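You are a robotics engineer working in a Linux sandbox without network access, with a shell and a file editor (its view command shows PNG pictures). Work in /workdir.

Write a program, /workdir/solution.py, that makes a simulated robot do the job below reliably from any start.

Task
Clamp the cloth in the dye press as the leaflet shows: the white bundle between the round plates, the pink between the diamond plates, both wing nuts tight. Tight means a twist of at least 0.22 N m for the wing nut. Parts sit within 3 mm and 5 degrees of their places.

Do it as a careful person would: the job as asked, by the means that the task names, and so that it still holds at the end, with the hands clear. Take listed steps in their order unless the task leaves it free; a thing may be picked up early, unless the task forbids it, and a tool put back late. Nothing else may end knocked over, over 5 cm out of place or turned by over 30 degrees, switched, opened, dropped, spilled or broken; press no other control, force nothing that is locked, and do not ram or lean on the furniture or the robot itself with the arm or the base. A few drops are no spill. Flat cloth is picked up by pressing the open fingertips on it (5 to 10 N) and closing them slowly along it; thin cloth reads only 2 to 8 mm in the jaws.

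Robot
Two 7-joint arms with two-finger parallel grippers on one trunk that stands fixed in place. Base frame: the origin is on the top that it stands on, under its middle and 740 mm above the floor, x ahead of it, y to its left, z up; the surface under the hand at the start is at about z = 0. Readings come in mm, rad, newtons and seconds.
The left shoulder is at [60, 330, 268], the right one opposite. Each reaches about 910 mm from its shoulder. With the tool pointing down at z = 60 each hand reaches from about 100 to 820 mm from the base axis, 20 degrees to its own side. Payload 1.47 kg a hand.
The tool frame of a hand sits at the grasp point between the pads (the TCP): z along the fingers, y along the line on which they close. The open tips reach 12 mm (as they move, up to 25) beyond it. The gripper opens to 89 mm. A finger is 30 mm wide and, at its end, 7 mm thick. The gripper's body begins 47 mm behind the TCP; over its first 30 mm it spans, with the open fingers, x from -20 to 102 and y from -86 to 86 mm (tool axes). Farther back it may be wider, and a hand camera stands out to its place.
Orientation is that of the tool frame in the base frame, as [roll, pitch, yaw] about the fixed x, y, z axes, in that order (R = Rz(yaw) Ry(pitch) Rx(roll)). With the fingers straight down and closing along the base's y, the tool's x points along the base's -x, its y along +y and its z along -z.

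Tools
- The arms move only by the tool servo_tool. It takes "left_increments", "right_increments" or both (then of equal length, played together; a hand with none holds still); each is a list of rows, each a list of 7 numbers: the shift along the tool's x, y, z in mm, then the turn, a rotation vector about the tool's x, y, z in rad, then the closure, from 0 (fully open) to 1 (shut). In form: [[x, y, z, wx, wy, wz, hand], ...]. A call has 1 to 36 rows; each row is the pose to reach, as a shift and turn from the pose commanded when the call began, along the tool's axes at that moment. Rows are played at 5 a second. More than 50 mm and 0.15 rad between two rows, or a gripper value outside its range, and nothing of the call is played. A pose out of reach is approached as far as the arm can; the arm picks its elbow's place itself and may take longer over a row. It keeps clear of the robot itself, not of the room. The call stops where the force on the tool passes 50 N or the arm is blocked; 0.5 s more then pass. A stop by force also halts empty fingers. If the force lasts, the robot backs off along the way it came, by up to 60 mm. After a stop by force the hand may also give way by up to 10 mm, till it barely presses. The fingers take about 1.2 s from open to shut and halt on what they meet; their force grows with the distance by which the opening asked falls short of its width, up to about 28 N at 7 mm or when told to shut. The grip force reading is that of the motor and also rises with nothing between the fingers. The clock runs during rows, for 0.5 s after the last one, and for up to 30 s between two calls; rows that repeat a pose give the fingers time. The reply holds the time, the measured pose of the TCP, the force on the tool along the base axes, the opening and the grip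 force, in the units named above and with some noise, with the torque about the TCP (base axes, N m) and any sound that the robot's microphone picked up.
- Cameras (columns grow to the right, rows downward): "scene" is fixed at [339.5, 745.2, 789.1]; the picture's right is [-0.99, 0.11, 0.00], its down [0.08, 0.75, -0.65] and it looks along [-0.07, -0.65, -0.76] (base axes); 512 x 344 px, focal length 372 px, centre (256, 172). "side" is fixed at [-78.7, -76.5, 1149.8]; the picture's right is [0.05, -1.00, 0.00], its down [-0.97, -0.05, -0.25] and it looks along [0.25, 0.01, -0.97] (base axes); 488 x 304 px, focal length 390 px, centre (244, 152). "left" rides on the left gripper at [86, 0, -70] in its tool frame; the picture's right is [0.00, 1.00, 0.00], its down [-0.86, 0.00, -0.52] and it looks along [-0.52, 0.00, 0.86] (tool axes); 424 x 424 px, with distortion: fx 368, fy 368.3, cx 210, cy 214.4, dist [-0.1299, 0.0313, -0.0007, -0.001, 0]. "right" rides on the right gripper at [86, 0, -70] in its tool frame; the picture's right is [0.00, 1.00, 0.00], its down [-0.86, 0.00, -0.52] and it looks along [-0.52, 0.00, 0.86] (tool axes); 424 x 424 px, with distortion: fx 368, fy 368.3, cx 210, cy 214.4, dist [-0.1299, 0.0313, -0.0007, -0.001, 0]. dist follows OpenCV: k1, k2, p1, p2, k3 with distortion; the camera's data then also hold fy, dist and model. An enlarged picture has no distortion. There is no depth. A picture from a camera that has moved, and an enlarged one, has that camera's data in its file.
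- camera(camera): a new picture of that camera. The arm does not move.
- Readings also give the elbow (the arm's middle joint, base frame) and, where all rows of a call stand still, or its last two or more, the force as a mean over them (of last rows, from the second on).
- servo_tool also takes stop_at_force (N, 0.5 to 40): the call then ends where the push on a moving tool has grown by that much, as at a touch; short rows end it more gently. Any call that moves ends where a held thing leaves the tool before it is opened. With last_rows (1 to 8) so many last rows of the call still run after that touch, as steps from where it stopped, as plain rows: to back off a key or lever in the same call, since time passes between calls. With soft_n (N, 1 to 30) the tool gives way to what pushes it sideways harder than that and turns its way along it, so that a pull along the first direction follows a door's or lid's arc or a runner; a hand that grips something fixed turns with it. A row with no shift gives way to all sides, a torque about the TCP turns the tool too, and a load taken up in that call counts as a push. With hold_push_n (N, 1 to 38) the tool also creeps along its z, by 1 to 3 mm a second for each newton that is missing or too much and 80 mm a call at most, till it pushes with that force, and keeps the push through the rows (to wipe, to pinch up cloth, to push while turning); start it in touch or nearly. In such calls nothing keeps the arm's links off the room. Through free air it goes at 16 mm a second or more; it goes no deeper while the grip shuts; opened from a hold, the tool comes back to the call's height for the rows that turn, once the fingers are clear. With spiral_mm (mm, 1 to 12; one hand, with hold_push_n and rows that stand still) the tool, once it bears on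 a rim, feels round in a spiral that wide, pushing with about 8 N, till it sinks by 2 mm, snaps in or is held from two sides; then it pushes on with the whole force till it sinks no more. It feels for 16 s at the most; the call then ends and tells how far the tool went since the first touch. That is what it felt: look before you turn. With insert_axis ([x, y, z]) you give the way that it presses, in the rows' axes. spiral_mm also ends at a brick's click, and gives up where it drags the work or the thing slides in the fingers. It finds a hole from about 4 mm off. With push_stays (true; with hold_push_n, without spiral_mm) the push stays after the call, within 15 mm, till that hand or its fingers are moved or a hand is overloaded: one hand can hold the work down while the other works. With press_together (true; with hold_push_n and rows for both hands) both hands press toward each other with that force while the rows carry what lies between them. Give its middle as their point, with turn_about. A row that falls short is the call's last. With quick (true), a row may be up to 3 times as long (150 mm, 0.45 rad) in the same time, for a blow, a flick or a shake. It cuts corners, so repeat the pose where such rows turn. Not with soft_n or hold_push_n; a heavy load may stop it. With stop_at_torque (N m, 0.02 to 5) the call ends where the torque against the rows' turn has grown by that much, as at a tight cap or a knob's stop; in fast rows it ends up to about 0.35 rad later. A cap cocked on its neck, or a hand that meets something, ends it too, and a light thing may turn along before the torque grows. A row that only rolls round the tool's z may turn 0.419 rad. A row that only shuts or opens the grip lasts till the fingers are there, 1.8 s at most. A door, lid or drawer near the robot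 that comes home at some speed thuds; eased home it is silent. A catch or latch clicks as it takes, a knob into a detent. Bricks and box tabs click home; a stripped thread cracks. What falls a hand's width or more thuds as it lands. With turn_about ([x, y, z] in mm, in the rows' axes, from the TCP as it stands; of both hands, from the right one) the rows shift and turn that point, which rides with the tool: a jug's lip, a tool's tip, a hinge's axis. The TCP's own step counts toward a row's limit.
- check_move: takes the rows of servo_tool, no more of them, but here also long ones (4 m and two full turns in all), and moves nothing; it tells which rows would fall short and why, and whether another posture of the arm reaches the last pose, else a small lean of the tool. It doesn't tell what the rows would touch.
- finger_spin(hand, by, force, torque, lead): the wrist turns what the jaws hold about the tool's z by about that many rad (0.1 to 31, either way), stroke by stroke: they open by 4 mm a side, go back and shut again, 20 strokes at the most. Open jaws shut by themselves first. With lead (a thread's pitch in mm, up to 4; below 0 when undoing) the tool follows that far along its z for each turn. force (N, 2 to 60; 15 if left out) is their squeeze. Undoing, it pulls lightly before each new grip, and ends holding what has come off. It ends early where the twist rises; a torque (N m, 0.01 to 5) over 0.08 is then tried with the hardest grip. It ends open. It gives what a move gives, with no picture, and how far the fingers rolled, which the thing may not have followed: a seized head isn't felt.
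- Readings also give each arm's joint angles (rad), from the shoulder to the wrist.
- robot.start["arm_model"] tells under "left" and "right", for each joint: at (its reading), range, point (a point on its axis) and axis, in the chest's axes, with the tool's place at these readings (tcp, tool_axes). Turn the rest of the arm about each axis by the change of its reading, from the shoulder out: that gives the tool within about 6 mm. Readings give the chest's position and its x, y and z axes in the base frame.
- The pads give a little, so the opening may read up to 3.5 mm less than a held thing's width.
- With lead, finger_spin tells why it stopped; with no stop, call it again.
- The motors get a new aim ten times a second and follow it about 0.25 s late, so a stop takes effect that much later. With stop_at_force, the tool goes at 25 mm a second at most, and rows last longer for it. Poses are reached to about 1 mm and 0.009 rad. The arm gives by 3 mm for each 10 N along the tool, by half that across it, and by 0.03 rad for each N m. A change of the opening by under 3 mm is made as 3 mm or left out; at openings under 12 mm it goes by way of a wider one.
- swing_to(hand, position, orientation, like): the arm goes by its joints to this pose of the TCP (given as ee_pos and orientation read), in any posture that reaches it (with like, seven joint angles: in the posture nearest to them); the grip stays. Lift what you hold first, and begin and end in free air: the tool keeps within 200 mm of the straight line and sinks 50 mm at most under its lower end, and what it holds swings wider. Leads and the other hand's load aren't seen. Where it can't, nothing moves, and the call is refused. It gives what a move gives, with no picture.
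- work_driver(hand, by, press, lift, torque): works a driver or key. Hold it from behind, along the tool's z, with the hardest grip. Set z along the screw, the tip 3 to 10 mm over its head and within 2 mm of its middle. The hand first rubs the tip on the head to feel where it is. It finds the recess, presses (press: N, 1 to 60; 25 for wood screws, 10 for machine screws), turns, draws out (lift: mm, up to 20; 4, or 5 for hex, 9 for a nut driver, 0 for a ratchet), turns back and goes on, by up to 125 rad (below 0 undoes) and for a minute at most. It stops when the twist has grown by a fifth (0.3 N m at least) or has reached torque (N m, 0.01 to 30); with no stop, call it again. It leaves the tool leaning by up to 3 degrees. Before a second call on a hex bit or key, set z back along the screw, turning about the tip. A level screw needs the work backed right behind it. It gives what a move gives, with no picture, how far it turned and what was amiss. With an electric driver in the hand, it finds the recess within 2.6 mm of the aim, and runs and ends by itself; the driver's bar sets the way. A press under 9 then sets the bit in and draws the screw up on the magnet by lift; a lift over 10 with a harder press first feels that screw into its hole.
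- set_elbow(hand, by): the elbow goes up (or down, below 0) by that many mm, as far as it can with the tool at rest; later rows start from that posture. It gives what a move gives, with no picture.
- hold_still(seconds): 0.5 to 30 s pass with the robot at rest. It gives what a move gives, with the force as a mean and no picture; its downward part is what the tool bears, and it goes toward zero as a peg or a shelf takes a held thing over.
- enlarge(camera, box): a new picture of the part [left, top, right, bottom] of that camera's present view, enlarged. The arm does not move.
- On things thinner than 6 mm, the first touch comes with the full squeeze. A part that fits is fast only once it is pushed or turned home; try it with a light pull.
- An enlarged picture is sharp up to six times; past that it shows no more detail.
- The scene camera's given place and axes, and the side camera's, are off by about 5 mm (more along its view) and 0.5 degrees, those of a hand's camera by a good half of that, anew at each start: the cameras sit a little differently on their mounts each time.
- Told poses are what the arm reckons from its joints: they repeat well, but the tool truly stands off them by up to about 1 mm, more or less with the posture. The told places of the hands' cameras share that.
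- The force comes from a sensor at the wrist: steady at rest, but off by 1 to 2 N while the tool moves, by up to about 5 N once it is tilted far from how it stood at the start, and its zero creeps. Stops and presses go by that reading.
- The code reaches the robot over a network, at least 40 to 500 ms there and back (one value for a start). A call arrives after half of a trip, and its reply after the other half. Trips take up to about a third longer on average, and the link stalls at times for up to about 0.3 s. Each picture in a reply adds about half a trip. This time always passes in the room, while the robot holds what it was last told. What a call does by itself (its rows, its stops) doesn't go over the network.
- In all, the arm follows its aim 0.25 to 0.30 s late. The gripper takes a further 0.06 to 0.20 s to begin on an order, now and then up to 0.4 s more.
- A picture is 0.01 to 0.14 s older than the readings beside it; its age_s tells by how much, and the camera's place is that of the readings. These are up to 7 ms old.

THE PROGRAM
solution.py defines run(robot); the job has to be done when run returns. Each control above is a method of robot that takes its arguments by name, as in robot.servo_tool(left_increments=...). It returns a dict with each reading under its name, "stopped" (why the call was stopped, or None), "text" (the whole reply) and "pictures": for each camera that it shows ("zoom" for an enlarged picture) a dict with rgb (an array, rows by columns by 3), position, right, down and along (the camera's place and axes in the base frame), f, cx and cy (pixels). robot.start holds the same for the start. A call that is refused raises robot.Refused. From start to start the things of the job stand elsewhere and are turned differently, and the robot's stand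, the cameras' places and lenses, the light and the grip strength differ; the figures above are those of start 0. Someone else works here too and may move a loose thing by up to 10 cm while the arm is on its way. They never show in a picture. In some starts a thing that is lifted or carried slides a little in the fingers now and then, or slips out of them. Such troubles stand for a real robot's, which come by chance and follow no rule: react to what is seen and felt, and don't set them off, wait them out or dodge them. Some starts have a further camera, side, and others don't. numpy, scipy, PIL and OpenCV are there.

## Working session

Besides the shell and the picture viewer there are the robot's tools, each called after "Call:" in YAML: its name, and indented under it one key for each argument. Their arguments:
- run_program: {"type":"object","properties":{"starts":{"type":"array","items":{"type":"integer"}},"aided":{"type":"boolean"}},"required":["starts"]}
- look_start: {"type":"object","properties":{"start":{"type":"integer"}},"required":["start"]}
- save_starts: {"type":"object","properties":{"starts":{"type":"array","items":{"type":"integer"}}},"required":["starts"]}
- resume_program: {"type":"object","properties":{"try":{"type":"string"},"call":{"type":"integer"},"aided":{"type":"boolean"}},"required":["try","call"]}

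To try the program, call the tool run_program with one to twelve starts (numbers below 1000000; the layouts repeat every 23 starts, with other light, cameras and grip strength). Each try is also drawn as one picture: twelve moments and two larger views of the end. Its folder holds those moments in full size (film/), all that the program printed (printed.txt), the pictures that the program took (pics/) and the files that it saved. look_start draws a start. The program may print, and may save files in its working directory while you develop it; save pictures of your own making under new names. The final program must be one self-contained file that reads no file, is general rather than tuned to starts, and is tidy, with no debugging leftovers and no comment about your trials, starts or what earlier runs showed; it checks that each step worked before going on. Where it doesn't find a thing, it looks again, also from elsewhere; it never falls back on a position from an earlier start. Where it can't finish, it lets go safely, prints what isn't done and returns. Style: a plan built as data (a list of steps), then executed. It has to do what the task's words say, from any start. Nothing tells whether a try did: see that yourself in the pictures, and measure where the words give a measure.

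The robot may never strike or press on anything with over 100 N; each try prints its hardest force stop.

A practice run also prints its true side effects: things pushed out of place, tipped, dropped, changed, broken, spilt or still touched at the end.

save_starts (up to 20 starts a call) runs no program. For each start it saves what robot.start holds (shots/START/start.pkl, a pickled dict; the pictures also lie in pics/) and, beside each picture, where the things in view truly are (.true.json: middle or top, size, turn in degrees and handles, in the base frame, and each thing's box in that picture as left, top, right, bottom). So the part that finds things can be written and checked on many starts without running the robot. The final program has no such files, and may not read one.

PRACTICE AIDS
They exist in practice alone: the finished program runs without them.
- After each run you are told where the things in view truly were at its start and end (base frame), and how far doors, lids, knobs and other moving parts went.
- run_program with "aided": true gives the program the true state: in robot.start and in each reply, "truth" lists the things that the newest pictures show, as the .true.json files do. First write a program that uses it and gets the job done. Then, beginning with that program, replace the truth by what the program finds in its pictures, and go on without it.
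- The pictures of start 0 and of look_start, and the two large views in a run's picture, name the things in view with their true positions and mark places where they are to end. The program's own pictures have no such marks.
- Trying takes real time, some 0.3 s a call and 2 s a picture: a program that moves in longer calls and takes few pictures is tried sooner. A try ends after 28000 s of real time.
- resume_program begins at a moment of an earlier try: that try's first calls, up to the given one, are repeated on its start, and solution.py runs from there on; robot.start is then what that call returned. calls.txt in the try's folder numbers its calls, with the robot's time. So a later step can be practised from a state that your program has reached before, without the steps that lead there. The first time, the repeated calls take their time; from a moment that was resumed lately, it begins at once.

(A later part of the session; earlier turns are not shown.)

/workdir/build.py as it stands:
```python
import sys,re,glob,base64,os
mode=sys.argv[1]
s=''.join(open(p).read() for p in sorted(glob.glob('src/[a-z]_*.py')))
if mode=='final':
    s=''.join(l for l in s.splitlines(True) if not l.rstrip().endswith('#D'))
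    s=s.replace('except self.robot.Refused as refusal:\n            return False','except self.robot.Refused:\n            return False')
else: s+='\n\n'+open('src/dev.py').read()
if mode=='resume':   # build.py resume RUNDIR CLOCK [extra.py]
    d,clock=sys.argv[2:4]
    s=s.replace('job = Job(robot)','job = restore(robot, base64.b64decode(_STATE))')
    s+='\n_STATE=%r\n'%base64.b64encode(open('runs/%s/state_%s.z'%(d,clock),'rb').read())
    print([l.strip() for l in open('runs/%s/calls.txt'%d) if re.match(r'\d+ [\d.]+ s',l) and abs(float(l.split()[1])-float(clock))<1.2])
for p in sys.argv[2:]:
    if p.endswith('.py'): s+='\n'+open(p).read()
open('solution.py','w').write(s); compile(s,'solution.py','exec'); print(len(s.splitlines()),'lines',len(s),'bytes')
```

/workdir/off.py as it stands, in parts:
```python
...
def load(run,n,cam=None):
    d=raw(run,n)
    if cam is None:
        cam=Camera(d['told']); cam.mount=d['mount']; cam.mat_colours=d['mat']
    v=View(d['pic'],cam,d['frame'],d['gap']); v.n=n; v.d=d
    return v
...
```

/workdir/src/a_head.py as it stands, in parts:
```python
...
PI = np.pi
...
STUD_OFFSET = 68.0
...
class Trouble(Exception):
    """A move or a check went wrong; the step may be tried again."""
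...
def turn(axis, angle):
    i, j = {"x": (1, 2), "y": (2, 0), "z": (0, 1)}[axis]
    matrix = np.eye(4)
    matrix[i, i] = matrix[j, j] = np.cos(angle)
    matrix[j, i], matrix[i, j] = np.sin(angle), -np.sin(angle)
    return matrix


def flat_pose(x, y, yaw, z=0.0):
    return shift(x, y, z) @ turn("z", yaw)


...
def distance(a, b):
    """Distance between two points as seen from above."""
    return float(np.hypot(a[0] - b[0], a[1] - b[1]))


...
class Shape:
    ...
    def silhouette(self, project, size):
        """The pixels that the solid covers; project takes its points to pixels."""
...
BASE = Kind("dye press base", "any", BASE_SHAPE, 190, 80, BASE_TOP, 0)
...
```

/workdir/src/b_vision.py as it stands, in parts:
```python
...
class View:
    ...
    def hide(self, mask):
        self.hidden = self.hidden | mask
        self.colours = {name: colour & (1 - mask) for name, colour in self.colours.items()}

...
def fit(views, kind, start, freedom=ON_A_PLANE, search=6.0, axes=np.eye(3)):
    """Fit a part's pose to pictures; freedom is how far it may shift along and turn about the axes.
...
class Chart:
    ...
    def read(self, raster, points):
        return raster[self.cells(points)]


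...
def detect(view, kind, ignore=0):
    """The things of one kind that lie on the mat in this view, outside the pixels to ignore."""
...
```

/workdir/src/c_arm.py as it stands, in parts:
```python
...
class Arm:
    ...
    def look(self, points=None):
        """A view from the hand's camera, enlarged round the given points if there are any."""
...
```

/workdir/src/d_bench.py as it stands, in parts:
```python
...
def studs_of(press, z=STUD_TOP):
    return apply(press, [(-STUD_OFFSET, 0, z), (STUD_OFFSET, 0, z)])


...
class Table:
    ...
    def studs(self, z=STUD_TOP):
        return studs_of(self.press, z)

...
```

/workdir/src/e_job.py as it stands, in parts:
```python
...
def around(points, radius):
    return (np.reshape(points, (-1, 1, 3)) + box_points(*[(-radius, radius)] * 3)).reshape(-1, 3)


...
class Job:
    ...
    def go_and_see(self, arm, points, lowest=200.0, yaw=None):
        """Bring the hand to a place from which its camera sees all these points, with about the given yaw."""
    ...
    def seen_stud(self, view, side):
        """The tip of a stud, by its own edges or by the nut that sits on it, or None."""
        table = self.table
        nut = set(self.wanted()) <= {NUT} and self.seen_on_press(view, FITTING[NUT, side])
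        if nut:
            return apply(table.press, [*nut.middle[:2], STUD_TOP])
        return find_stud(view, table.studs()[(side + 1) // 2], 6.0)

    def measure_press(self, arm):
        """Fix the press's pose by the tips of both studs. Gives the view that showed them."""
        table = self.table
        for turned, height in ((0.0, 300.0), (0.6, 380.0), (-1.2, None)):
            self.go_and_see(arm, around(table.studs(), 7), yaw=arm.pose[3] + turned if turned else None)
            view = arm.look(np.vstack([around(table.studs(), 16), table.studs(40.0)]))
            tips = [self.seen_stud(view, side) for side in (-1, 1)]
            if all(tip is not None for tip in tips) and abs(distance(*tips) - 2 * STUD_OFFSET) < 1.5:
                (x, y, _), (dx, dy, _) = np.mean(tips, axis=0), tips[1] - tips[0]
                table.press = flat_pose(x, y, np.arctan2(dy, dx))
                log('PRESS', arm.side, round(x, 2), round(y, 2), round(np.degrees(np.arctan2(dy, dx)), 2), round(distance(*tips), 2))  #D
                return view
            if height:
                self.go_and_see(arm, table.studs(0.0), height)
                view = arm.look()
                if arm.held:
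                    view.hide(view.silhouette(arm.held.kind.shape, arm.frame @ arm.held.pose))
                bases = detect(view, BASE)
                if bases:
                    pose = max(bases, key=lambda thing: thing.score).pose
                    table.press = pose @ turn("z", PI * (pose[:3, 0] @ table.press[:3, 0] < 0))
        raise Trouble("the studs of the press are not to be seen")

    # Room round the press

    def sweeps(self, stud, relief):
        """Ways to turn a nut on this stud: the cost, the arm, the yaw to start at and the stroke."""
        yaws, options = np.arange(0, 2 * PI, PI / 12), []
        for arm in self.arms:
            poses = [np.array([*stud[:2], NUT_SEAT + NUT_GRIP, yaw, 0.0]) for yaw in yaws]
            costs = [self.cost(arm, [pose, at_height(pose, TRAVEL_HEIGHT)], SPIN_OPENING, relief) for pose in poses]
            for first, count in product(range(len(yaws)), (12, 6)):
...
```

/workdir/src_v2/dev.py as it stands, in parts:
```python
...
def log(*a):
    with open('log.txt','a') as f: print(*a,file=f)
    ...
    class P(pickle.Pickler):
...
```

```bash
cd /workdir && cat src/b_vision.py
```

```text
# ------------------------------------------------------------------------------------------ seeing

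def sample(image, pixels, outside=0.0):
    """Interpolated values of an image at an (n, m, 2) array of pixels."""
    return cv2.remap(image, pixels.astype(np.float32), None, cv2.INTER_LINEAR,
                     borderMode=cv2.BORDER_CONSTANT, borderValue=outside)


def disc(radius):
    size = 2 * int(round(radius)) + 1
    return cv2.getStructuringElement(cv2.MORPH_ELLIPSE, (size, size))


def camera_frame(picture):
    frame = shift(*picture["position"])
    axes = np.column_stack([picture["right"], picture["down"], picture["along"]])
    frame[:3, :3] = Rotation.from_matrix(axes).as_matrix()
    return frame


def nudged(pose, change, axes=np.eye(3)):
    """A pose shifted by change[:3] and turned about its origin by change[3:], along the given axes."""
    result = pose.copy()
    result[:3, :3] = Rotation.from_rotvec(axes @ change[3:6]).as_matrix() @ pose[:3, :3]
    result[:3, 3] += axes @ change[:3]
    return result


class Camera:
    """Where a camera sits on its carrier, and how the blue mat looks to it."""

    def __init__(self, mount):
        self.told_mount = self.mount = mount
        self.mat_colours = []
        self.grid_sightings = []

    def mat_colour(self, tones):
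        blue = (tones[..., 1] - tones[..., 0] > 0.22) & (tones[..., 1] > 0.05) & (tones[..., 2] > 4.0)
        if blue.mean() > 0.2:
            self.mat_colours.append(np.median(tones[blue], axis=0))
            return np.r_[np.median(self.mat_colours, axis=0)[:2], self.mat_colours[-1][2]]
        return np.median(self.mat_colours or [(-0.27, 0.19, 4.8)], axis=0)

    def calibrate(self, view):
        """Refine the mount so that the mat's lines make one square grid in all views so far."""
        pixels = view.grid_pixels()
        if len(pixels) < 300:
            return
        self.grid_sightings.append((view.carrier, view.rays(pixels[::len(pixels) // 500 + 1])))
        if len(self.grid_sightings) < 3:
            return

        def mount(x):
            return nudged(self.told_mount, x[:6] * [1, 1, 1, 0.002, 0.002, 0.002])

        def on_mat(x):
            points = [hit_plane(carrier @ mount(x), rays, 0.0) for carrier, rays in self.grid_sightings]
            return apply(flat_pose(x[6], x[7], x[8] * 0.002), np.vstack(points))[:, :2]

        def misfit(x):
            off = wrap(on_mat(x), MAT_SQUARE)
            return np.r_[np.where(abs(off[:, 0]) < abs(off[:, 1]), off[:, 0], off[:, 1]), 0.05 * x[:6]]

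        x = np.zeros(9)
        x[6:8] = -np.angle(np.exp(2j * PI * on_mat(x) / MAT_SQUARE).mean(0)) * MAT_SQUARE / (2 * PI)
        for scale in (3.0, 0.5):
            x = least_squares(misfit, x, loss="cauchy", f_scale=scale, max_nfev=40).x
        log('calib', len(self.grid_sightings), np.round(x, 2), np.median(abs(misfit(x))))  #D
        if np.median(abs(misfit(x))) < 0.8:
            self.mount = mount(x)


def hit_plane(frame, rays, z):
    directions = rays @ frame[:3, :3].T
    return frame[:3, 3] + directions * ((z - frame[2, 3]) / np.minimum(directions[:, 2:], -1e-3))


def sort_colours(red, blue, light):
    """Masks of the colours that matter, from the logarithms of red and blue over green, and of brightness."""
    warm = red - blue
    mat = (warm < -0.25) & (red > -0.55) & (red < -0.08) & (blue > 0.04) & (light > -1.15)
    reddish = (warm > 0.14) & (red > 0.04) & (blue < -0.05)
    masks = {
        "mat": mat,
        "any": ~mat & (light > -0.7),
        "grey": (abs(red) < 0.16) & (abs(blue) < 0.16) & (abs(warm) < 0.25) & (light > -1.0),
        "orange": reddish & ((light > -0.3) | (blue < -1.25 * red)),
        "brown": reddish & (light < 0.15) & (blue > -1.25 * red),
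        "green": (red < -0.06) & (blue < -0.08),
        "pink": (red > 0.16) & (blue > -0.2 * red),
        "brass": (blue < -0.16) & (red > -0.15) & (red < -0.75 * blue),
        "black": (light < -0.15) & ~mat & (abs(red) < 0.22) & (blue > -0.2),
    }
    patches, count = ndimage.label(masks["brass"] | masks["grey"] & (light > -0.3))
    glaring = ndimage.mean(masks["brass"], patches, np.arange(count + 1)) > 0.15
    masks["brass"] |= glaring[patches]
    return {name: mask.astype(np.uint8) for name, mask in masks.items()}


class View:
    """A picture, the camera's place when it was taken, and its pixels sorted by colour."""

    def __init__(self, picture, camera, carrier=np.eye(4), gap=None):
        self.camera, self.carrier = camera, carrier
        self.focal = np.array([picture["f"], picture.get("fy", picture["f"])], float)
        self.centre = np.array([picture["cx"], picture["cy"]], float) - 0.5
        self.lens = np.array(picture.get("dist", np.zeros(5)), float)
        self.rgb = cv2.GaussianBlur(np.asarray(picture["rgb"], np.float32), (0, 0), 0.8)
        self.size = self.rgb.shape[:2]
        self.hidden = np.zeros(self.size, np.uint8)
        logs = np.log(self.rgb + 8)
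        tones = np.dstack([logs[..., 0] - logs[..., 1], logs[..., 2] - logs[..., 1], logs.mean(2)])
        grey = camera.mat_colour(tones) + [0.3, -0.23, 0.0]
        red, blue, light = np.moveaxis(tones - grey, 2, 0).astype(np.float32)
        self.warmth = red - blue
        self.colours = sort_colours(red, blue, light)
        if gap is not None:
            for side in (-1, 1):
                self.hide(cv2.dilate(self.hull(apply(carrier, finger_points(gap, side))), disc(3)))

    @property
    def frame(self):
        return self.carrier @ self.camera.mount

    def hide(self, mask):
        self.hidden = self.hidden | mask
        self.colours = {name: colour & (1 - mask) for name, colour in self.colours.items()}

    def project(self, points):
        frame = self.frame
        local = (np.asarray(points, float) - frame[:3, 3]) @ frame[:3, :3]
        x, y = np.moveaxis(local[..., :2] / np.maximum(local[..., 2:], 1.0), -1, 0)
        k1, k2, p1, p2, _ = self.lens
        r2 = np.minimum(x * x + y * y, 1.5)
        scale = 1 + k1 * r2 + k2 * r2 * r2 + 2 * p1 * np.clip(y, -1, 1) + 2 * p2 * np.clip(x, -1, 1)
        return np.stack([x * scale + p2 * r2, y * scale + p1 * r2], -1) * self.focal + self.centre

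    def rays(self, pixels):
        plain = ((np.asarray(pixels, float) - self.centre) / self.focal).reshape(-1, 1, 2)
        plain = cv2.undistortPoints(plain, np.eye(3), self.lens).reshape(-1, 2)
        return np.c_[plain, np.ones(len(plain))]

    def pixels_per_mm(self, point):
        return self.focal[0] / max((point - self.frame[:3, 3]) @ self.frame[:3, 2], 1.0)

    def shows(self, points):
        return sample(self.hidden, self.project(points)[None], outside=1)[0] == 0

    def hull(self, points):
        corners = cv2.convexHull(np.clip(np.round(self.project(points)), -4000, 4000).astype(np.int32))
        return cv2.fillConvexPoly(np.zeros(self.size, np.uint8), corners, 1)

    def silhouette(self, shape, pose, scale=1):
        size = self.size[0] * scale, self.size[1] * scale
        return shape.silhouette(lambda points: self.project(apply(pose, points)) * scale, size)

    def grid_pixels(self):
        """Points along the middle of the mat's pale lines."""
        image = np.log(self.rgb[..., :2].mean(2) + 4)
        gx, gy, xx, xy, yy = (ndimage.gaussian_filter(image, 1.3, order=order, truncate=6)
                              for order in ((0, 1), (1, 0), (0, 2), (1, 1), (2, 0)))
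        across = (xx + yy) / 2 - np.hypot((xx - yy) / 2, xy)
        angle = 0.5 * np.arctan2(2 * xy, xx - yy) + PI / 2
        offset = -(gx * np.cos(angle) + gy * np.sin(angle)) / np.minimum(across, -1e-9)
        mat = cv2.erode(cv2.morphologyEx(self.colours["mat"], cv2.MORPH_CLOSE, disc(2)), disc(5))
        ridge = (mat > 0) & (across < -0.008) & (abs(offset) < 0.55) & (abs(xx + yy - across) < -0.3 * across)
        rows, columns = np.nonzero(ridge)
        return np.c_[columns + (offset * np.cos(angle))[ridge], rows + (offset * np.sin(angle))[ridge]]


def find_edges(view, kind, pose, reach):
    """Match a part's outline to the picture's edges, up to reach pixels away.

    Gives the outline's visible points, their outward normals, the matched pixels and the edges' strengths.
    """
    shape = kind.shape
    pixels = view.project(apply(pose, shape.points))
    along = view.project(apply(pose, shape.points + 0.1 * shape.tangents)) - pixels
    normals = along[:, ::-1] * [1, -1] / np.maximum(np.linalg.norm(along, axis=1, keepdims=True), 1e-9)
    ahead, behind = sample(view.silhouette(shape, pose, 2), 2 * np.stack([pixels + normals, pixels - normals]))
    keep = (ahead != behind) & view.shows(apply(pose, shape.points))
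    keep &= np.all((pixels > 4) & (pixels < np.array(view.size[::-1]) - 5), axis=1)
    normals = np.where((ahead > behind)[:, None], -normals, normals)[keep]
    if not keep.any():
        return shape.points[keep], normals, pixels[keep], np.zeros(0)
    steps = np.arange(-reach - 2, reach + 3)
    lines = pixels[keep, None] + steps[:, None] * normals[:, None]
    rgb = sample(view.rgb, lines)
    own = sample(view.colours[kind.colour].astype(np.float32), lines)
    covered = sample(view.hidden, lines, outside=1)
    contrast = np.linalg.norm(rgb[:, 3:-1] - rgb[:, 1:-3], axis=2)
    strength = contrast / (contrast + 15) * own[:, :-4] * (1 - 0.7 * own[:, 4:]) * (1 - covered[:, 4:])
    best = np.argmax(strength * (1 - 0.3 * (steps[2:-2] / reach) ** 2), axis=1)
    index = np.arange(len(best))
    before, peak, after = (contrast[index, np.clip(best + k, 0, 2 * reach)] for k in (-1, 0, 1))
    fraction = np.clip(0.5 * (after - before) / np.maximum(2 * peak - before - after, 1e-3), -1, 1)
    found = pixels[keep] + (best - reach + fraction)[:, None] * normals
    return shape.points[keep], normals, found, strength[index, best]


ON_A_PLANE = (20, 20, 0, 0, 0, 0.5)


def fit(views, kind, start, freedom=ON_A_PLANE, search=6.0, axes=np.eye(3)):
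    """Fit a part's pose to pictures; freedom is how far it may shift along and turn about the axes.

    Gives the pose and the share of the visible outline that lies on edges.
    """
    freedom = np.array(freedom, float)
    x, support = np.zeros(6), 0.0

    def pose_at(y):
        return nudged(start, y * freedom, axes)

    def offsets(y, matches):
        pose = pose_at(y)
        return np.concatenate([((view.project(apply(pose, points)) - found) * normals).sum(1)
                               for view, (points, normals, found, _) in zip(views, matches)])

    widest = search * max(view.pixels_per_mm(start[:3, 3]) for view in views)
    for share in (1.0, 0.7, 0.4, 0.2, 0.0, 0.0):
        reach = int(np.clip(widest * share, 3, 60))
        matches = [find_edges(view, kind, pose_at(x), reach) for view in views]
        strength = np.concatenate([match[3] for match in matches])
        if (strength > 0.08).sum() < 12:
            return pose_at(x), 0.0
        for _ in range(3):
            errors = offsets(x, matches)
            slopes = np.column_stack([(offsets(x + 1e-3 * step, matches) - errors) / 1e-3 for step in np.eye(6)])
            weights = strength * (strength > 0.08) / (1 + (errors / (0.3 * reach)) ** 2)
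            weights *= 150 / weights.sum()
            x -= np.linalg.solve(slopes.T * weights @ slopes + np.eye(6), slopes.T * weights @ errors + x)
        support = np.mean((abs(offsets(x, matches)) < 1.8) & (strength > 0.08))
    return pose_at(x), float(support)


def likeness(view, kind, pose):
    """How well a part's colour fills its outline and stops there (up to 1), and the share of mat round it."""
    inside = view.silhouette(kind.shape, pose)
    width = np.clip(3 * view.pixels_per_mm(pose[:3, 3]), 3, 12)
    ring = (cv2.dilate(inside, disc(width + 1)) > cv2.dilate(inside, disc(1))) & (view.hidden == 0)
    core = (cv2.erode(inside, disc(1)) > 0) & (view.hidden == 0)
    if core.sum() < 8 or ring.sum() < 8:
        return 0.0, 0.0
    own = view.colours[kind.colour]
    return float(own[core].mean() - own[ring].mean()), float(view.colours["mat"][ring].mean())


class Chart:
    """A raster over the table."""

    def __init__(self, cell, low=(-140, -840), high=(760, 840)):
        self.cell, self.low = cell, np.array(low, float)
        self.xy = np.stack(np.meshgrid(*(np.arange(a, b, cell, dtype=float) for a, b in zip(low, high))), -1)
        self.size = self.xy.shape[:2]

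    def pixels(self, points):
        return (points[..., :2] - self.low) / self.cell

    def points(self, z):
        return np.dstack([self.xy, np.full(self.size, z)])

    def footprint(self, shape, pose):
        return shape.silhouette(lambda points: self.pixels(apply(pose, points)), self.size)

    def cells(self, points):
        columns, rows = np.moveaxis(np.round(self.pixels(points)).astype(int), -1, 0)
        return np.clip(rows, 0, self.size[0] - 1), np.clip(columns, 0, self.size[1] - 1)

    def read(self, raster, points):
        return raster[self.cells(points)]


def footprint_matches(view, mask, height, kernels, least):
    """Places where the mask, seen from above, best matches one of the kernels, each with that kernel's index."""
    rows, columns = np.nonzero(mask[::3, ::3])
    if len(rows) < 4:
        return []
    spread = np.clip(hit_plane(view.frame, view.rays(3 * np.c_[columns, rows]), height)[:, :2], (-140, -840), (720, 840))
    margin = 1.5 * len(kernels[0])
    chart = Chart(3, spread.min(0) - margin, spread.max(0) + margin)
    above = sample(mask + np.float32(0.4) * view.hidden, view.project(chart.points(height)), outside=0.4)
    scores = np.array([cv2.filter2D(above, -1, kernel.astype(np.float32)) for kernel in kernels])
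    best = scores.max(axis=0)
    peaks = sorted(np.argwhere((best > least) & (best == cv2.dilate(best, disc(7)))), key=lambda p: -best[tuple(p)])
    return [(np.r_[chart.xy[row, column], height], scores[:, row, column].argmax()) for row, column in peaks[:6]]


def large_part_guesses(view, kind, mask):
    radius = 3 * int(kind.length / 6 + 7)
    stencil = Chart(3, (-radius, -radius), (radius + 1, radius + 1))
    yaws, kernels = np.arange(0, PI, PI / 24), []
    for yaw in yaws:
        inside = stencil.footprint(kind.shape, turn("z", yaw))
        core, ring = cv2.erode(inside, disc(1)), cv2.dilate(inside, disc(3)) - inside
        kernels.append(core / core.sum() - ring / ring.sum())
    for place, index in footprint_matches(view, mask, kind.height, kernels, 0.52):
        yield [flat_pose(*place[:2], yaws[index])]


def small_part_guesses(view, kind, mask):
    """For each spot of about the right size, the likeliest ways in which a small part may stand or lie."""
    yaws = np.arange(0, 2 * PI, PI / 9)
    if kind is NUT:
        families = [(np.eye(4), yaws[:9]), (toppled(kind, ON_ITS_WINGS), yaws)]
        families += [(toppled(kind, roll=roll), yaws) for roll in (0.0, -0.32, 0.32)]
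    else:
        families = [(np.eye(4), yaws[:1]), (toppled(kind), yaws[:9])]
    away = np.linalg.norm(Chart(3, (-30, -30), (31, 31)).xy, axis=2)
    core, ring = away < 11, (away > kind.length / 2 + 4) & (away < kind.length / 2 + 11)

    def centroid(pixels):
        rows, columns = np.nonzero(pixels)
        return hit_plane(view.frame, view.rays([columns.mean(), rows.mean()]), 8.0)[0] if len(rows) else place

    for place, _ in footprint_matches(view, mask, 8.0, [core / core.sum() - ring / ring.sum()], 0.3):
        spot = mask & view.hull(place + np.pad(arc(kind.length / 2 + 6), ((0, 0), (0, 1))))
        middle = centroid(spot)

        def centred(pose):
            pose = shift(*middle[:2]) @ pose
            return shift(*(middle - centroid(view.silhouette(kind.shape, pose)))) @ pose

        def overlap(pose):
            drawn = view.silhouette(kind.shape, pose)
            return np.count_nonzero(drawn & spot) / np.count_nonzero(drawn | spot)

        if spot.sum() > 20:
            yield [max((centred(turn("z", yaw) @ rest) for yaw in turns), key=overlap) for rest, turns in families]


def detect(view, kind, ignore=0):
    """The things of one kind that lie on the mat in this view, outside the pixels to ignore."""
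    mask = view.colours[kind.colour] & (1 - ignore)
    things = []
    for guesses in (small_part_guesses if kind.pivot else large_part_guesses)(view, kind, mask):
        tried = []
        for guess in guesses:
            pose, support = fit([view], kind, guess, search=3.0 if kind.pivot else 7.0)
            filled, on_mat = likeness(view, kind, pose)
            seen = view.shows(apply(pose, kind.shape.points)).mean()
            if on_mat > 0.25 and seen > (0.9 if kind.pivot else 0.7):
                tried.append(Thing(kind, pose, (filled + support) / 2 - 0.3 * (1 - seen)))
        things += sorted(tried, key=lambda thing: -thing.score)[:1]
    return [thing for thing in things if thing.score > 0.68]


class Hunt:
    """The search of several views for a part that may lie in any way, among things already known."""
    CELL = 2.5

    def __init__(self, views, kind, known):
        self.views, self.kind, self.clues = views, kind, []
        for view in views:
            own = view.colours[kind.colour] > 0
            covered, explained = view.hidden > 0, np.zeros(view.size, bool)
            for thing in sorted(known, key=lambda thing: thing.middle[2]):
                inside = view.silhouette(thing.kind.shape, thing.pose)
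                alike = own[inside > 0].sum() > 0.3 * inside.sum()
                explained[(cv2.dilate(inside, disc(3)) if alike else inside) > 0] = alike
                covered |= (inside > 0) & (thing.middle[2] > 22)
            self.clues.append((own & ~explained, own & explained, covered & ~own))

    def agreement(self, pose):
        """How well the part, at this pose, accounts for the pixels of its colour that nothing else explains."""
        matched = total = 0.0
        for view, (new, shared, covered) in zip(self.views, self.clues):
            inside = view.silhouette(self.kind.shape, pose)
            near = cv2.dilate(inside, disc(10)) > inside
            inside = inside > 0
            matched += new[inside].sum() + 0.5 * shared[inside].sum()
            total += inside.sum() - 0.3 * shared[inside].sum() - 0.8 * covered[inside].sum() + new[near].sum()
        return matched / max(total, 1.0)

    def likelihood(self, points):
        """For each point, how much it looks like a piece of the part from all sides."""
        possible, evidence = 1.0, 0.0
        for view, (new, shared, covered) in zip(self.views, self.clues):
            pixels = view.project(points)
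            allowed, seen = (cv2.dilate(np.float32(image), disc(1)) for image in (new | shared | covered, new + 0.4 * shared))
            possible *= 0.3 + 0.7 * sample(allowed, pixels, outside=1.0)
            evidence += sample(seen, pixels)
        return possible * evidence / len(self.views)

    def guesses(self, place, floor):
        """Likely poses near a place, by a random search; floor gives the height of what is known at any point."""
        chart = Chart(self.CELL, place[:2] - 190, place[:2] + 190)
        ground = floor(chart.xy) - 2
        field = np.dstack([self.likelihood(chart.points(z)) * (z >= ground) for z in np.arange(0, 150, self.CELL)])
        field = np.pad(field.transpose(1, 0, 2), 1)
        origin = np.r_[chart.low, 0] - self.CELL
        half = np.array([self.kind.length, self.kind.width, self.kind.height]) / 2
        edge = self.kind.shape.points[::len(self.kind.shape.points) // 70] - [0, 0, half[2]]
        probes = np.vstack([edge * (1 - 1 / half), edge * (1 + 6 / half)])
        weights = np.repeat([1.0, -0.6], len(edge))
        random = np.random.default_rng(0)

        def scores(values, middles, turns):
            points = middles[:, None] + np.einsum("nij,pj->npi", turns.as_matrix(), probes)
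            cells = np.clip(np.round((points - origin) / self.CELL).astype(int), 0, np.array(field.shape) - 1)
            return values[tuple(np.moveaxis(cells, 2, 0))] @ weights

        coarse, fine = (ndimage.gaussian_filter(field, sigma) for sigma in (1.2, 0.5))
        labels, count = ndimage.label(coarse > 0.55 * coarse.max())
        sizes = ndimage.sum(coarse ** 2, labels, np.arange(1, count + 1))
        for label in np.repeat(np.argsort(-sizes)[:3] + 1, 3):
            middles = origin + self.CELL * random.choice(np.argwhere(labels == label), 3000)
            angles = random.uniform(-PI, PI, (3000, 3))
            angles[:, :2] *= random.uniform(0, 1, (3000, 2)) ** 3
            turns = Rotation.from_euler("xyz", angles)
            for spread in np.geomspace(7.0, 0.5, 14):
                best = np.repeat(np.argsort(-scores(coarse if spread > 2 else fine, middles, turns))[:40], 20)
                steps = spread * random.normal(size=(800, 6)) * random.uniform(size=(800, 1))
                middles = middles[best] + steps[:, :3]
                turns = turns[best] * Rotation.from_rotvec(steps[:, 3:] / half[[1, 0, 0]])
            best = int(np.argmax(scores(fine, middles, turns)))
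            pose = shift(*middles[best])
            pose[:3, :3] = turns[best].as_matrix()
            yield pose @ turn("x", PI * (pose[2, 2] < 0 and self.kind is not NUT)) @ shift(z=-half[2])

    def find(self, place, floor):
        """The part, or None. It is taken to lie plainly on the mat unless another pose fits clearly better."""
        def refined(poses, freedom):
            poses = poses + [fit(self.views, self.kind, pose, freedom, 3.0)[0] for pose in poses]
            return [Thing(self.kind, pose, self.agreement(pose)) for pose in poses]

        things = refined([thing.pose for view in self.views for thing in detect(view, self.kind)], ON_A_PLANE)
        if all(thing.score < 0.8 for thing in things):
            things += refined(list(self.guesses(place, floor)), (3, 3, 3, 0.1, 0.1, 0.1))
        best = max(things, key=lambda thing: thing.score + 0.08 * thing.on_mat, default=None)
        for t in sorted(things, key=lambda t: -t.score)[:3] + [best] * bool(best): log('  hunt', t.kind.name, np.round(t.middle, 1), np.round(Rotation.from_matrix(t.pose[:3, :3]).as_euler('xyz', degrees=True)), round(t.score, 2), bool(t.on_mat))  #D
        for view in self.views * bool(best): draw(view, 'hunt', best.points)  #D
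        return best if best and best.score > 0.45 else None


def match_curves(view, curves, search):
    """The level shift, up to search, that lays curves best on the picture's edges, and how well (up to 1)."""
    points = np.vstack([(curve[1:] + curve[:-1]) / 2 for curve in curves])
    along = np.vstack([np.diff(view.project(curve), axis=0) for curve in curves])
    normals = along[:, ::-1] * [1, -1] / np.linalg.norm(along, axis=1, keepdims=True)
    scale = view.pixels_per_mm(points[0])
    offset = np.zeros(3)
    for radius, step, blur in ((search, 0.3, max(0.2 * scale, 0.5)), (0.5, 0.05, 0.4)):
        image = cv2.GaussianBlur(view.rgb, (0, 0), blur)
        offsets = offset + box_points((-radius, radius), (-radius, radius), (0, 0), step)
        pixels = view.project(points + offsets[:, None])
        gx, gy = (sample(cv2.Sobel(image, -1, *order, scale=1 / 8), pixels) for order in ((1, 0), (0, 1)))
        across = np.linalg.norm(gx * normals[:, :1] + gy * normals[:, 1:], axis=2)
        total = np.sqrt((gx ** 2 + gy ** 2).sum(2))
        scores = ((across / (total + 1e-3)) ** 4 * total / (total + 5)).mean(1)
        offset = offsets[np.argmax(scores)]
    log('stud', np.round(offset, 2), round(scores.max(), 2)); draw(view, 'stud', points + offset)  #D
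    return offset, scores.max() * (view.shows(points + offset).mean() > 0.9)


def ring(pose, radius, z, start=0.0, end=360.0):
    return apply(pose, np.insert(arc(radius, start, end), 2, z, axis=1))


def find_stud(view, expected, search):
    """The place of a stud's tip near the expected one, by the edges of its end and sides, or None."""
    toward = view.frame[:2, 3] - expected[:2]
    facing = flat_pose(expected[0], expected[1], np.arctan2(toward[1], toward[0]), STUD_TOP)
    curves = [ring(facing, 3.0, 0.0), ring(facing, 4.0, -1.0, 90, 270)]
    curves += [apply(facing, np.linspace((0, side, -1), (0, side, -14), 14)) for side in (-4, 4)]
    offset, score = match_curves(view, curves, search)
    return facing[:3, 3] + offset if score > 0.36 else None


def washer_shows(view, seat):
    """Whether a washer lies at this pose on the bar: its rim is an edge, and its top is less brown than the bar."""
    _, edge = match_curves(view, [ring(seat, WASHER.width / 2, WASHER.height)], 1.0)
    top = np.vstack([ring(seat, radius, WASHER.height) for radius in (7, 9, 10.5)])
    bar = apply(seat, box_points((-30, -22), (-10, 10), (0, 0), 3))
    top, bar = (np.median(sample(view.warmth, view.project(points)[None])) for points in (top, bar))
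    log('WASHER', round(edge, 2), round(top, 2), round(bar, 2))  #D
    return edge + 0.05 > np.clip(top / max(bar, 0.1), 0.35, 0.8)


def centred_on_edges(view, kind, pose, search):
    """A box-like part's pose, shifted so that all its visible edges match, whatever the colours beside them."""
    points = apply(pose, kind.shape.points)
    along = kind.shape.tangents @ pose[:3, :3].T
    facing = (np.cross(along, pose[:3, 2]) * (view.frame[:3, 3] - points)).sum(1) > 25
    visible = (facing | (kind.shape.points[:, 2] > kind.height / 2)) & view.shows(points)
    offset, _ = match_curves(view, np.stack([points - along, points + along], 1)[visible], search)
    return shift(*offset) @ pose


def find_leaflet(chart, bare):
    """The pose of the middle of the leaflet's front edge, from where the mat is seen to be bare."""
    depth, width, _ = LEAFLET_SIZE
    stencil = Chart(chart.cell, (-280, -280), (281, 281))
    found = []
    for yaw in np.radians(np.arange(-30, 31, 1.5)):
        x, y, _ = np.moveaxis(apply(turn("z", -yaw), stencil.points(0.0)), 2, 0)
        inside = (x > 0) & (x < 0.6 * depth) & (abs(y) < width / 2)
        rim = inside & ((x < 16) | (abs(y) > width / 2 - 16))
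        ring = (x > -16) & (x < 0.3 * depth) & (abs(y) < width / 2 + 16) & ~inside
        kernel = ring / ring.sum() - rim / rim.sum() - inside / inside.sum()
        scores = cv2.filter2D(bare.astype(np.float32), -1, kernel.astype(np.float32))
        scores[(chart.xy[..., 0] < 250) | (chart.xy[..., 0] > 620)] = -1
        best = np.unravel_index(np.argmax(scores), scores.shape)
        found.append((scores[best], *chart.xy[best], yaw))
    log('leaflet', np.round(max(found), 2))  #D
    return flat_pose(*max(found)[1:])
```

```bash
cd /workdir && python3 - <<'E'
import cv2,numpy as np
fs=['d019_013_stud.jpg','d020_017_stud.jpg','d021_021_stud.jpg','d022_025_stud.jpg']
ims=[cv2.resize(cv2.imread('runs/026_start45/'+f),(640,640)) for f in fs]
cv2.imwrite('my/s45.png',np.vstack([np.hstack(ims[:2]),np.hstack(ims[2:])]))
E
```

```text
(no output)
```

View /workdir/my/s45.png

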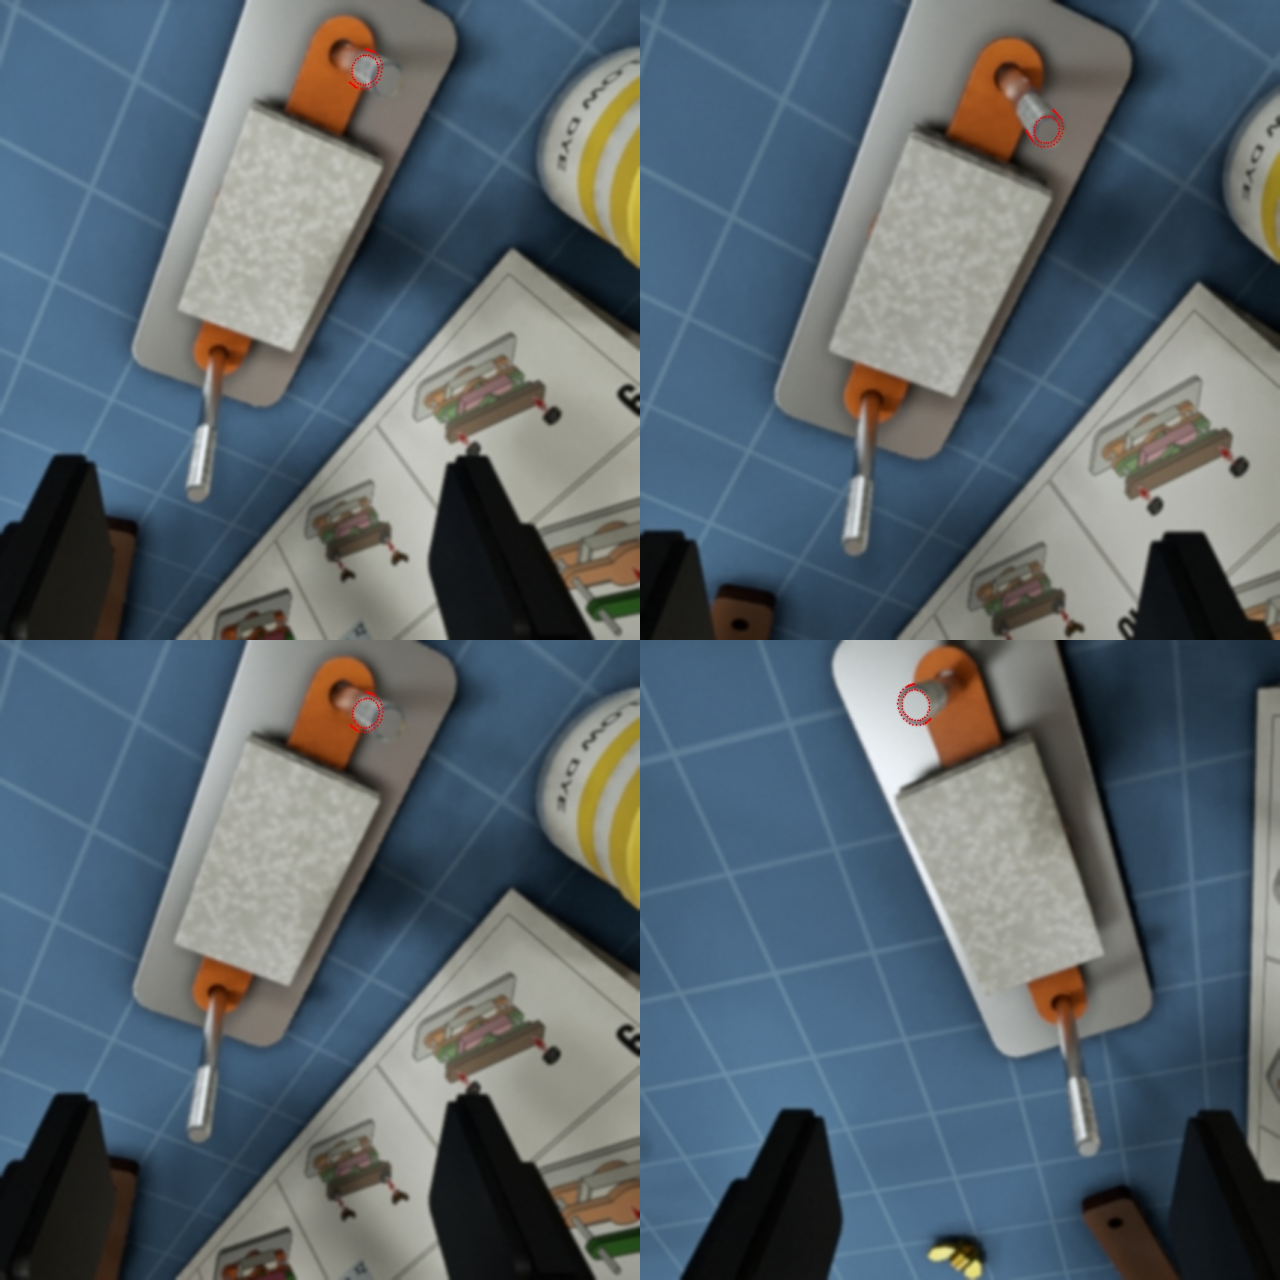

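```bash
cd /workdir && cat off.py o.sh && cat > tmp/bf.py <<'E'
from off import *
import sys,re,glob
from multiprocessing import Pool
def one(a):
    r,s=a
    out=[];n=None;prev=None;step=''
    for l in open('/workdir/runs/%03d_start%d/log.txt'%(r,s)):
        w=l.split()
        if not w: continue
        if w[0]=='STEP': step=' '.join(w[1:-4])
        if w[0]=='VIEW': n=int(w[1])
        if w[0]=='PRESS':
            p=flat_pose(float(w[2]),float(w[3]),np.radians(float(w[4])))
            if prev is not None:
                v=load((r,s),n)
                st=prev@flat_pose(2,3,0.03)
                q,sup=fit([v],BASE,st,search=12.0)
                d=np.linalg.norm(studs_of(q)-studs_of(p),axis=1).max()
                m=np.linalg.norm(studs_of(prev)-studs_of(p),axis=1).max()
                out.append((r,s,n,step,round(m,1),round(d,1),round(sup,2)))
            prev=p
    return out
if __name__=='__main__':
    with Pool(4) as P: res=sum(P.map(one,[(26,s) for s in list(range(40,51))+[53]]),[])
    a=np.array([x[4:] for x in res])
    print(len(a),'moved',np.percentile(a[:,0],[50,75,90,95]),'basefit',np.percentile(a[:,1],[50,75,90,95]),'sup',np.percentile(a[:,2],[1,5,25,50]))
    for x in res:
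        if x[4]>2.2 or x[5]>2.5: print(x)
E
OMP_NUM_THREADS=1 ./o.sh bf
```

```text
import sys,os,pickle,cv2,numpy as np,glob
os.makedirs('/workdir/tmp',exist_ok=True); os.chdir('/workdir/tmp'); sys.path.insert(0,'/workdir')
import solution as S
from solution import *
S.log=lambda *a:print(*a)
def rundir(run): return glob.glob('/workdir/runs/%03d_start%s'%(run if isinstance(run,tuple) else (run,'*')))[0]
def raw(run,n): 
    d=pickle.load(open('%s/v%03d.pkl'%(rundir(run),n),'rb'))
    d['pic']['rgb']=cv2.imdecode(np.frombuffer(d['pic']['rgb'],np.uint8),1); return d
def load(run,n,cam=None):
    d=raw(run,n)
    if cam is None:
        cam=Camera(d['told']); cam.mount=d['mount']; cam.mat_colours=d['mat']
    v=View(d['pic'],cam,d['frame'],d['gap']); v.n=n; v.d=d
    return v
COL=dict(mat=(120,60,0),grey=(255,255,255),orange=(0,140,255),brown=(20,50,110),green=(0,200,0),pink=(200,100,255),brass=(0,230,230),black=(90,90,90))
def masks(v):
    im=np.zeros(v.size+(3,),np.uint8)
    for k,c in COL.items(): im[v.colours[k]>0]=c
    return np.hstack([v.d['pic']['rgb'][...,::-1],im])
class Fake:
    class Refused(Exception): pass
    def __init__(s,start): s.start=pickle.load(open('/workdir/shots/%d/start.pkl'%start,'rb'))
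    def check_move(s,**k): return dict(text='ok')
def state(run,clock=None):
    fs=sorted(glob.glob(rundir(run)+'/state_*.z'),key=lambda f:float(f.split('_')[-1][:-2]))
    f=fs[-1] if clock is None else rundir(run)+'/state_%s.z'%clock
    return S.restore(Fake(run[1]%23),open(f,'rb').read())
def show(relief,pts=(),box=(-100,500,-450,450),name='r.png',k=6):
    im=cv2.applyColorMap((np.sqrt(relief.heights)*14).clip(0,255).astype(np.uint8),cv2.COLORMAP_VIRIDIS)
    im=cv2.resize(im,None,fx=k,fy=k,interpolation=cv2.INTER_NEAREST)
    for p in pts: cv2.circle(im,tuple(np.round((relief.chart.pixels(np.array(p))+.5)*k).astype(int).tolist()),1,(0,0,255),-1)
    a=(relief.chart.pixels(np.array([box[0],box[2]]))*k).astype(int); b=(relief.chart.pixels(np.array([box[1],box[3]]))*k).astype(int)
    im=im[a[1]:b[1],a[0]:b[0]].transpose(1,0,2)[::-1,::-1]
    if name: cv2.imwrite('/workdir/my/'+name,im)
    return im
#!/bin/bash
# o.sh script args : run an offline script from tmp/
s=$1; shift; PYTHONPATH=$PYTHONPATH:/workdir python3 /workdir/tmp/$s.py "$@"
282 moved [0.5   0.9   1.4   5.395] basefit [0.8   0.9   1.1   3.795] sup [0.3962 0.4405 0.6325 0.9   ]
(26, 40, 72, 'tighten the second wing nut', np.float64(2.5), np.float64(0.6), 0.67)
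(26, 41, 17, 'find the press and room to work round it', np.float64(98.8), np.float64(92.8), 0.56)
(26, 41, 114, 'leave the press where it stood', np.float64(55.4), np.float64(55.1), 0.5)
(26, 45, 19, 'white bundle', np.float64(5.6), np.float64(6.0), 0.95)
(26, 45, 20, 'centre the white bundle', np.float64(5.1), np.float64(1.0), 0.97)
(26, 45, 21, 'centre the white bundle', np.float64(5.3), np.float64(6.1), 0.96)
(26, 45, 22, 'centre the white bundle', np.float64(6.2), np.float64(0.6), 0.98)
(26, 45, 23, 'centre the white bundle', np.float64(6.2), np.float64(6.0), 0.95)
(26, 45, 26, 'centre the white bundle', np.float64(5.4), np.float64(0.8), 0.95)
(26, 45, 28, 'centre the white bundle', np.float64(5.8), np.float64(5.7), 0.96)
(26, 45, 29, 'centre the white bundle', np.float64(5.9), np.float64(0.6), 0.97)
(26, 45, 30, 'centre the white bundle', np.float64(5.9), np.float64(5.7), 0.95)
(26, 45, 33, 'centre the white bundle', np.float64(5.0), np.float64(0.6), 0.97)
(26, 45, 37, 'second round plate', np.float64(5.6), np.float64(5.8), 0.93)
(26, 45, 40, 'second round plate', np.float64(5.4), np.float64(0.3), 0.94)
(26, 45, 81, 'put on the first wing nut', np.float64(1.2), np.float64(3.9), 0.81)
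(26, 46, 14, 'find the press and room to work round it', np.float64(21.4), np.float64(13.7), 0.64)
(26, 46, 92, 'tighten the second wing nut', np.float64(7.5), np.float64(1.0), 0.67)
(26, 48, 56, 'second washer', np.float64(0.8), np.float64(5.1), 0.33)
(26, 49, 49, 'first washer', np.float64(0.4), np.float64(5.7), 0.4)
(26, 49, 53, 'first washer', np.float64(0.2), np.float64(5.7), 0.38)
(26, 53, 17, 'find the press and room to work round it', np.float64(95.8), np.float64(83.0), 0.63)
(26, 53, 89, 'leave the press where it stood', np.float64(54.8), np.float64(36.6), 0.67)
```

```bash
cd /workdir && cp -r src src_v3 && cat ed.py && cat > tmp/e1.py <<'E'
import re
p='/workdir/src/e_job.py'
s=open(p).read()
a=s.index('    def measure_press(self, arm):'); b=s.index('    # Room round the press')
s=s[:a]+'''    def fix_press(self, view):
        """Set the press's pose by the tips of both studs; False if the view doesn't show them."""
        tips = [self.seen_stud(view, side) for side in (-1, 1)]
        if any(tip is None for tip in tips) or abs(distance(*tips) - 2 * STUD_OFFSET) > 1.5:
            return False
        (x, y, _), (dx, dy, _) = np.mean(tips, axis=0), tips[1] - tips[0]
        self.table.press = flat_pose(x, y, np.arctan2(dy, dx))
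        log('PRESS', self.working.side, round(x, 2), round(y, 2), round(np.degrees(np.arctan2(dy, dx)), 2), round(distance(*tips), 2))  #D
        return True

    def look_for_base(self, arm, height):
        table = self.table
        self.go_and_see(arm, table.studs(0.0), height)
        view = arm.look()
        if arm.held:
            view.hide(view.silhouette(arm.held.kind.shape, arm.frame @ arm.held.pose))
        if bases := detect(view, BASE):
            pose = max(bases, key=lambda thing: thing.score).pose
            table.press = pose @ turn("z", PI * (pose[:3, 0] @ table.press[:3, 0] < 0))

    def measure_press(self, arm):
        """Bring the press's pose up to date, and give the view that showed it.

        A change is believed only if the outline of the base, or a second view, bears it out.
        """
        table = self.table
        earlier = [table.press]
        for turned, height in ((0.0, 300.0), (0.6, 380.0), (-1.2, 340.0), (-0.6, None)):
            self.go_and_see(arm, around(table.studs(), 7), yaw=arm.pose[3] + turned if turned else None)
            view = arm.look(np.vstack([around(table.studs(), 16), table.studs(40.0)]))
            outline, support = fit([view], BASE, table.press, search=12.0)
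            found = self.fix_press(view)
            if not found and support > 0.5:
                table.press = outline
                found = self.fix_press(view)
            if found:
                if any(max(map(distance, table.studs(), studs_of(pose))) < 2.2 for pose in [outline, *earlier]):
                    return view
                log('UNCONFIRMED')  #D
                earlier.append(table.press)
            elif height:
                self.look_for_base(arm, height)
        raise Trouble("the studs of the press are not to be seen")

'''+s[b:]
open(p,'w').write(s)
E
python3 tmp/e1.py && python3 build.py dev && for s in 40 41 42 43 44 45 46 47 48 49 50 53; do echo -n "$s: "; grep "^TORQUE\|^STEP" runs/026_start$s/log.txt | awk '/^STEP/{if(t!="")printf "[%s] ",t; t=""; a="";b=""} /^TORQUE/{a=b;b=c;c=$4 ($NF=="True"?"s":""); t=a" "b" "c}'; echo; done
```

```text
def sub(f,old,new,n=1):
    p='/workdir/src/'+f; s=open(p).read()
    assert s.count(old)>=1,('missing',old[:60]); assert n==0 or s.count(old)==n,('count',s.count(old),old[:60])
    open(p,'w').write(s.replace(old,new))
def block(f,start,end,new):
    p='/workdir/src/'+f; s=open(p).read()
    assert s.count(start)==1,('start',s.count(start),start); i=s.index(start); j=s.index(end,i+len(start)) if end else len(s)
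    open(p,'w').write(s[:i]+new+s[j:])
2188 lines 111084 bytes
40: [0.03 0.03 0.03] [0.1 0.28s 0.25] [0.23 0.28s 0.52] [0.34 0.28s 0.67] 
41: [0.05 -0.01 0.03] [0.04 0.19 0.24] [0.24 0.28s 0.58] [0.28s 0.49 0.48] 
42: [0.03 0.04 0.04] [-0.01 0.12 0.25] [0.39 0.46 0.42] [0.28s 0.48 0.64] 
43: [0.03 0.03 0.04] [0.16 0.18 0.22] [0.38 0.42 0.41] [0.28s 0.33 0.62] 
44: [0.04 -0.02 0.03] [0.06 0.28s 0.33] [0.37 0.38 0.32] [0.28s 0.45 0.46] 
45: [0.04 0.02 0.04] [0.04 0.12 0.23] [0.26 0.49 0.5] [0.28s 0.44 0.53] 
46: [0.04 0.01 0.04] [0.28s 0.28s 0.59] [0.04 0.28s 0.57] [0.2 0.28s 0.61] 
47: [0.04 0.04 0.04] [0.15 0.16 0.24] [0.35 0.43 0.46] [0.28s 0.43 0.48] 
48: [0.0 0.02 -0.01] [0.03 0.11 0.24] [0.39 0.4 0.45] [0.38 0.42 0.47] 
49: [0.04 -0.02 -0.03] [0.03 -0.04 0.25] [0.28s 0.28s 0.64] [-0.02 0.28s 0.5] 
50: [0.04 0.04 0.03] [0.05 0.28s 0.17] [0.36 0.44 0.42] [0.47 0.39 0.56] 
53: [0.04 -0.01 0.04] [0.02 0.28s 0.2] [0.28s 0.42 0.62] [0.47 0.28s 0.68] 
```

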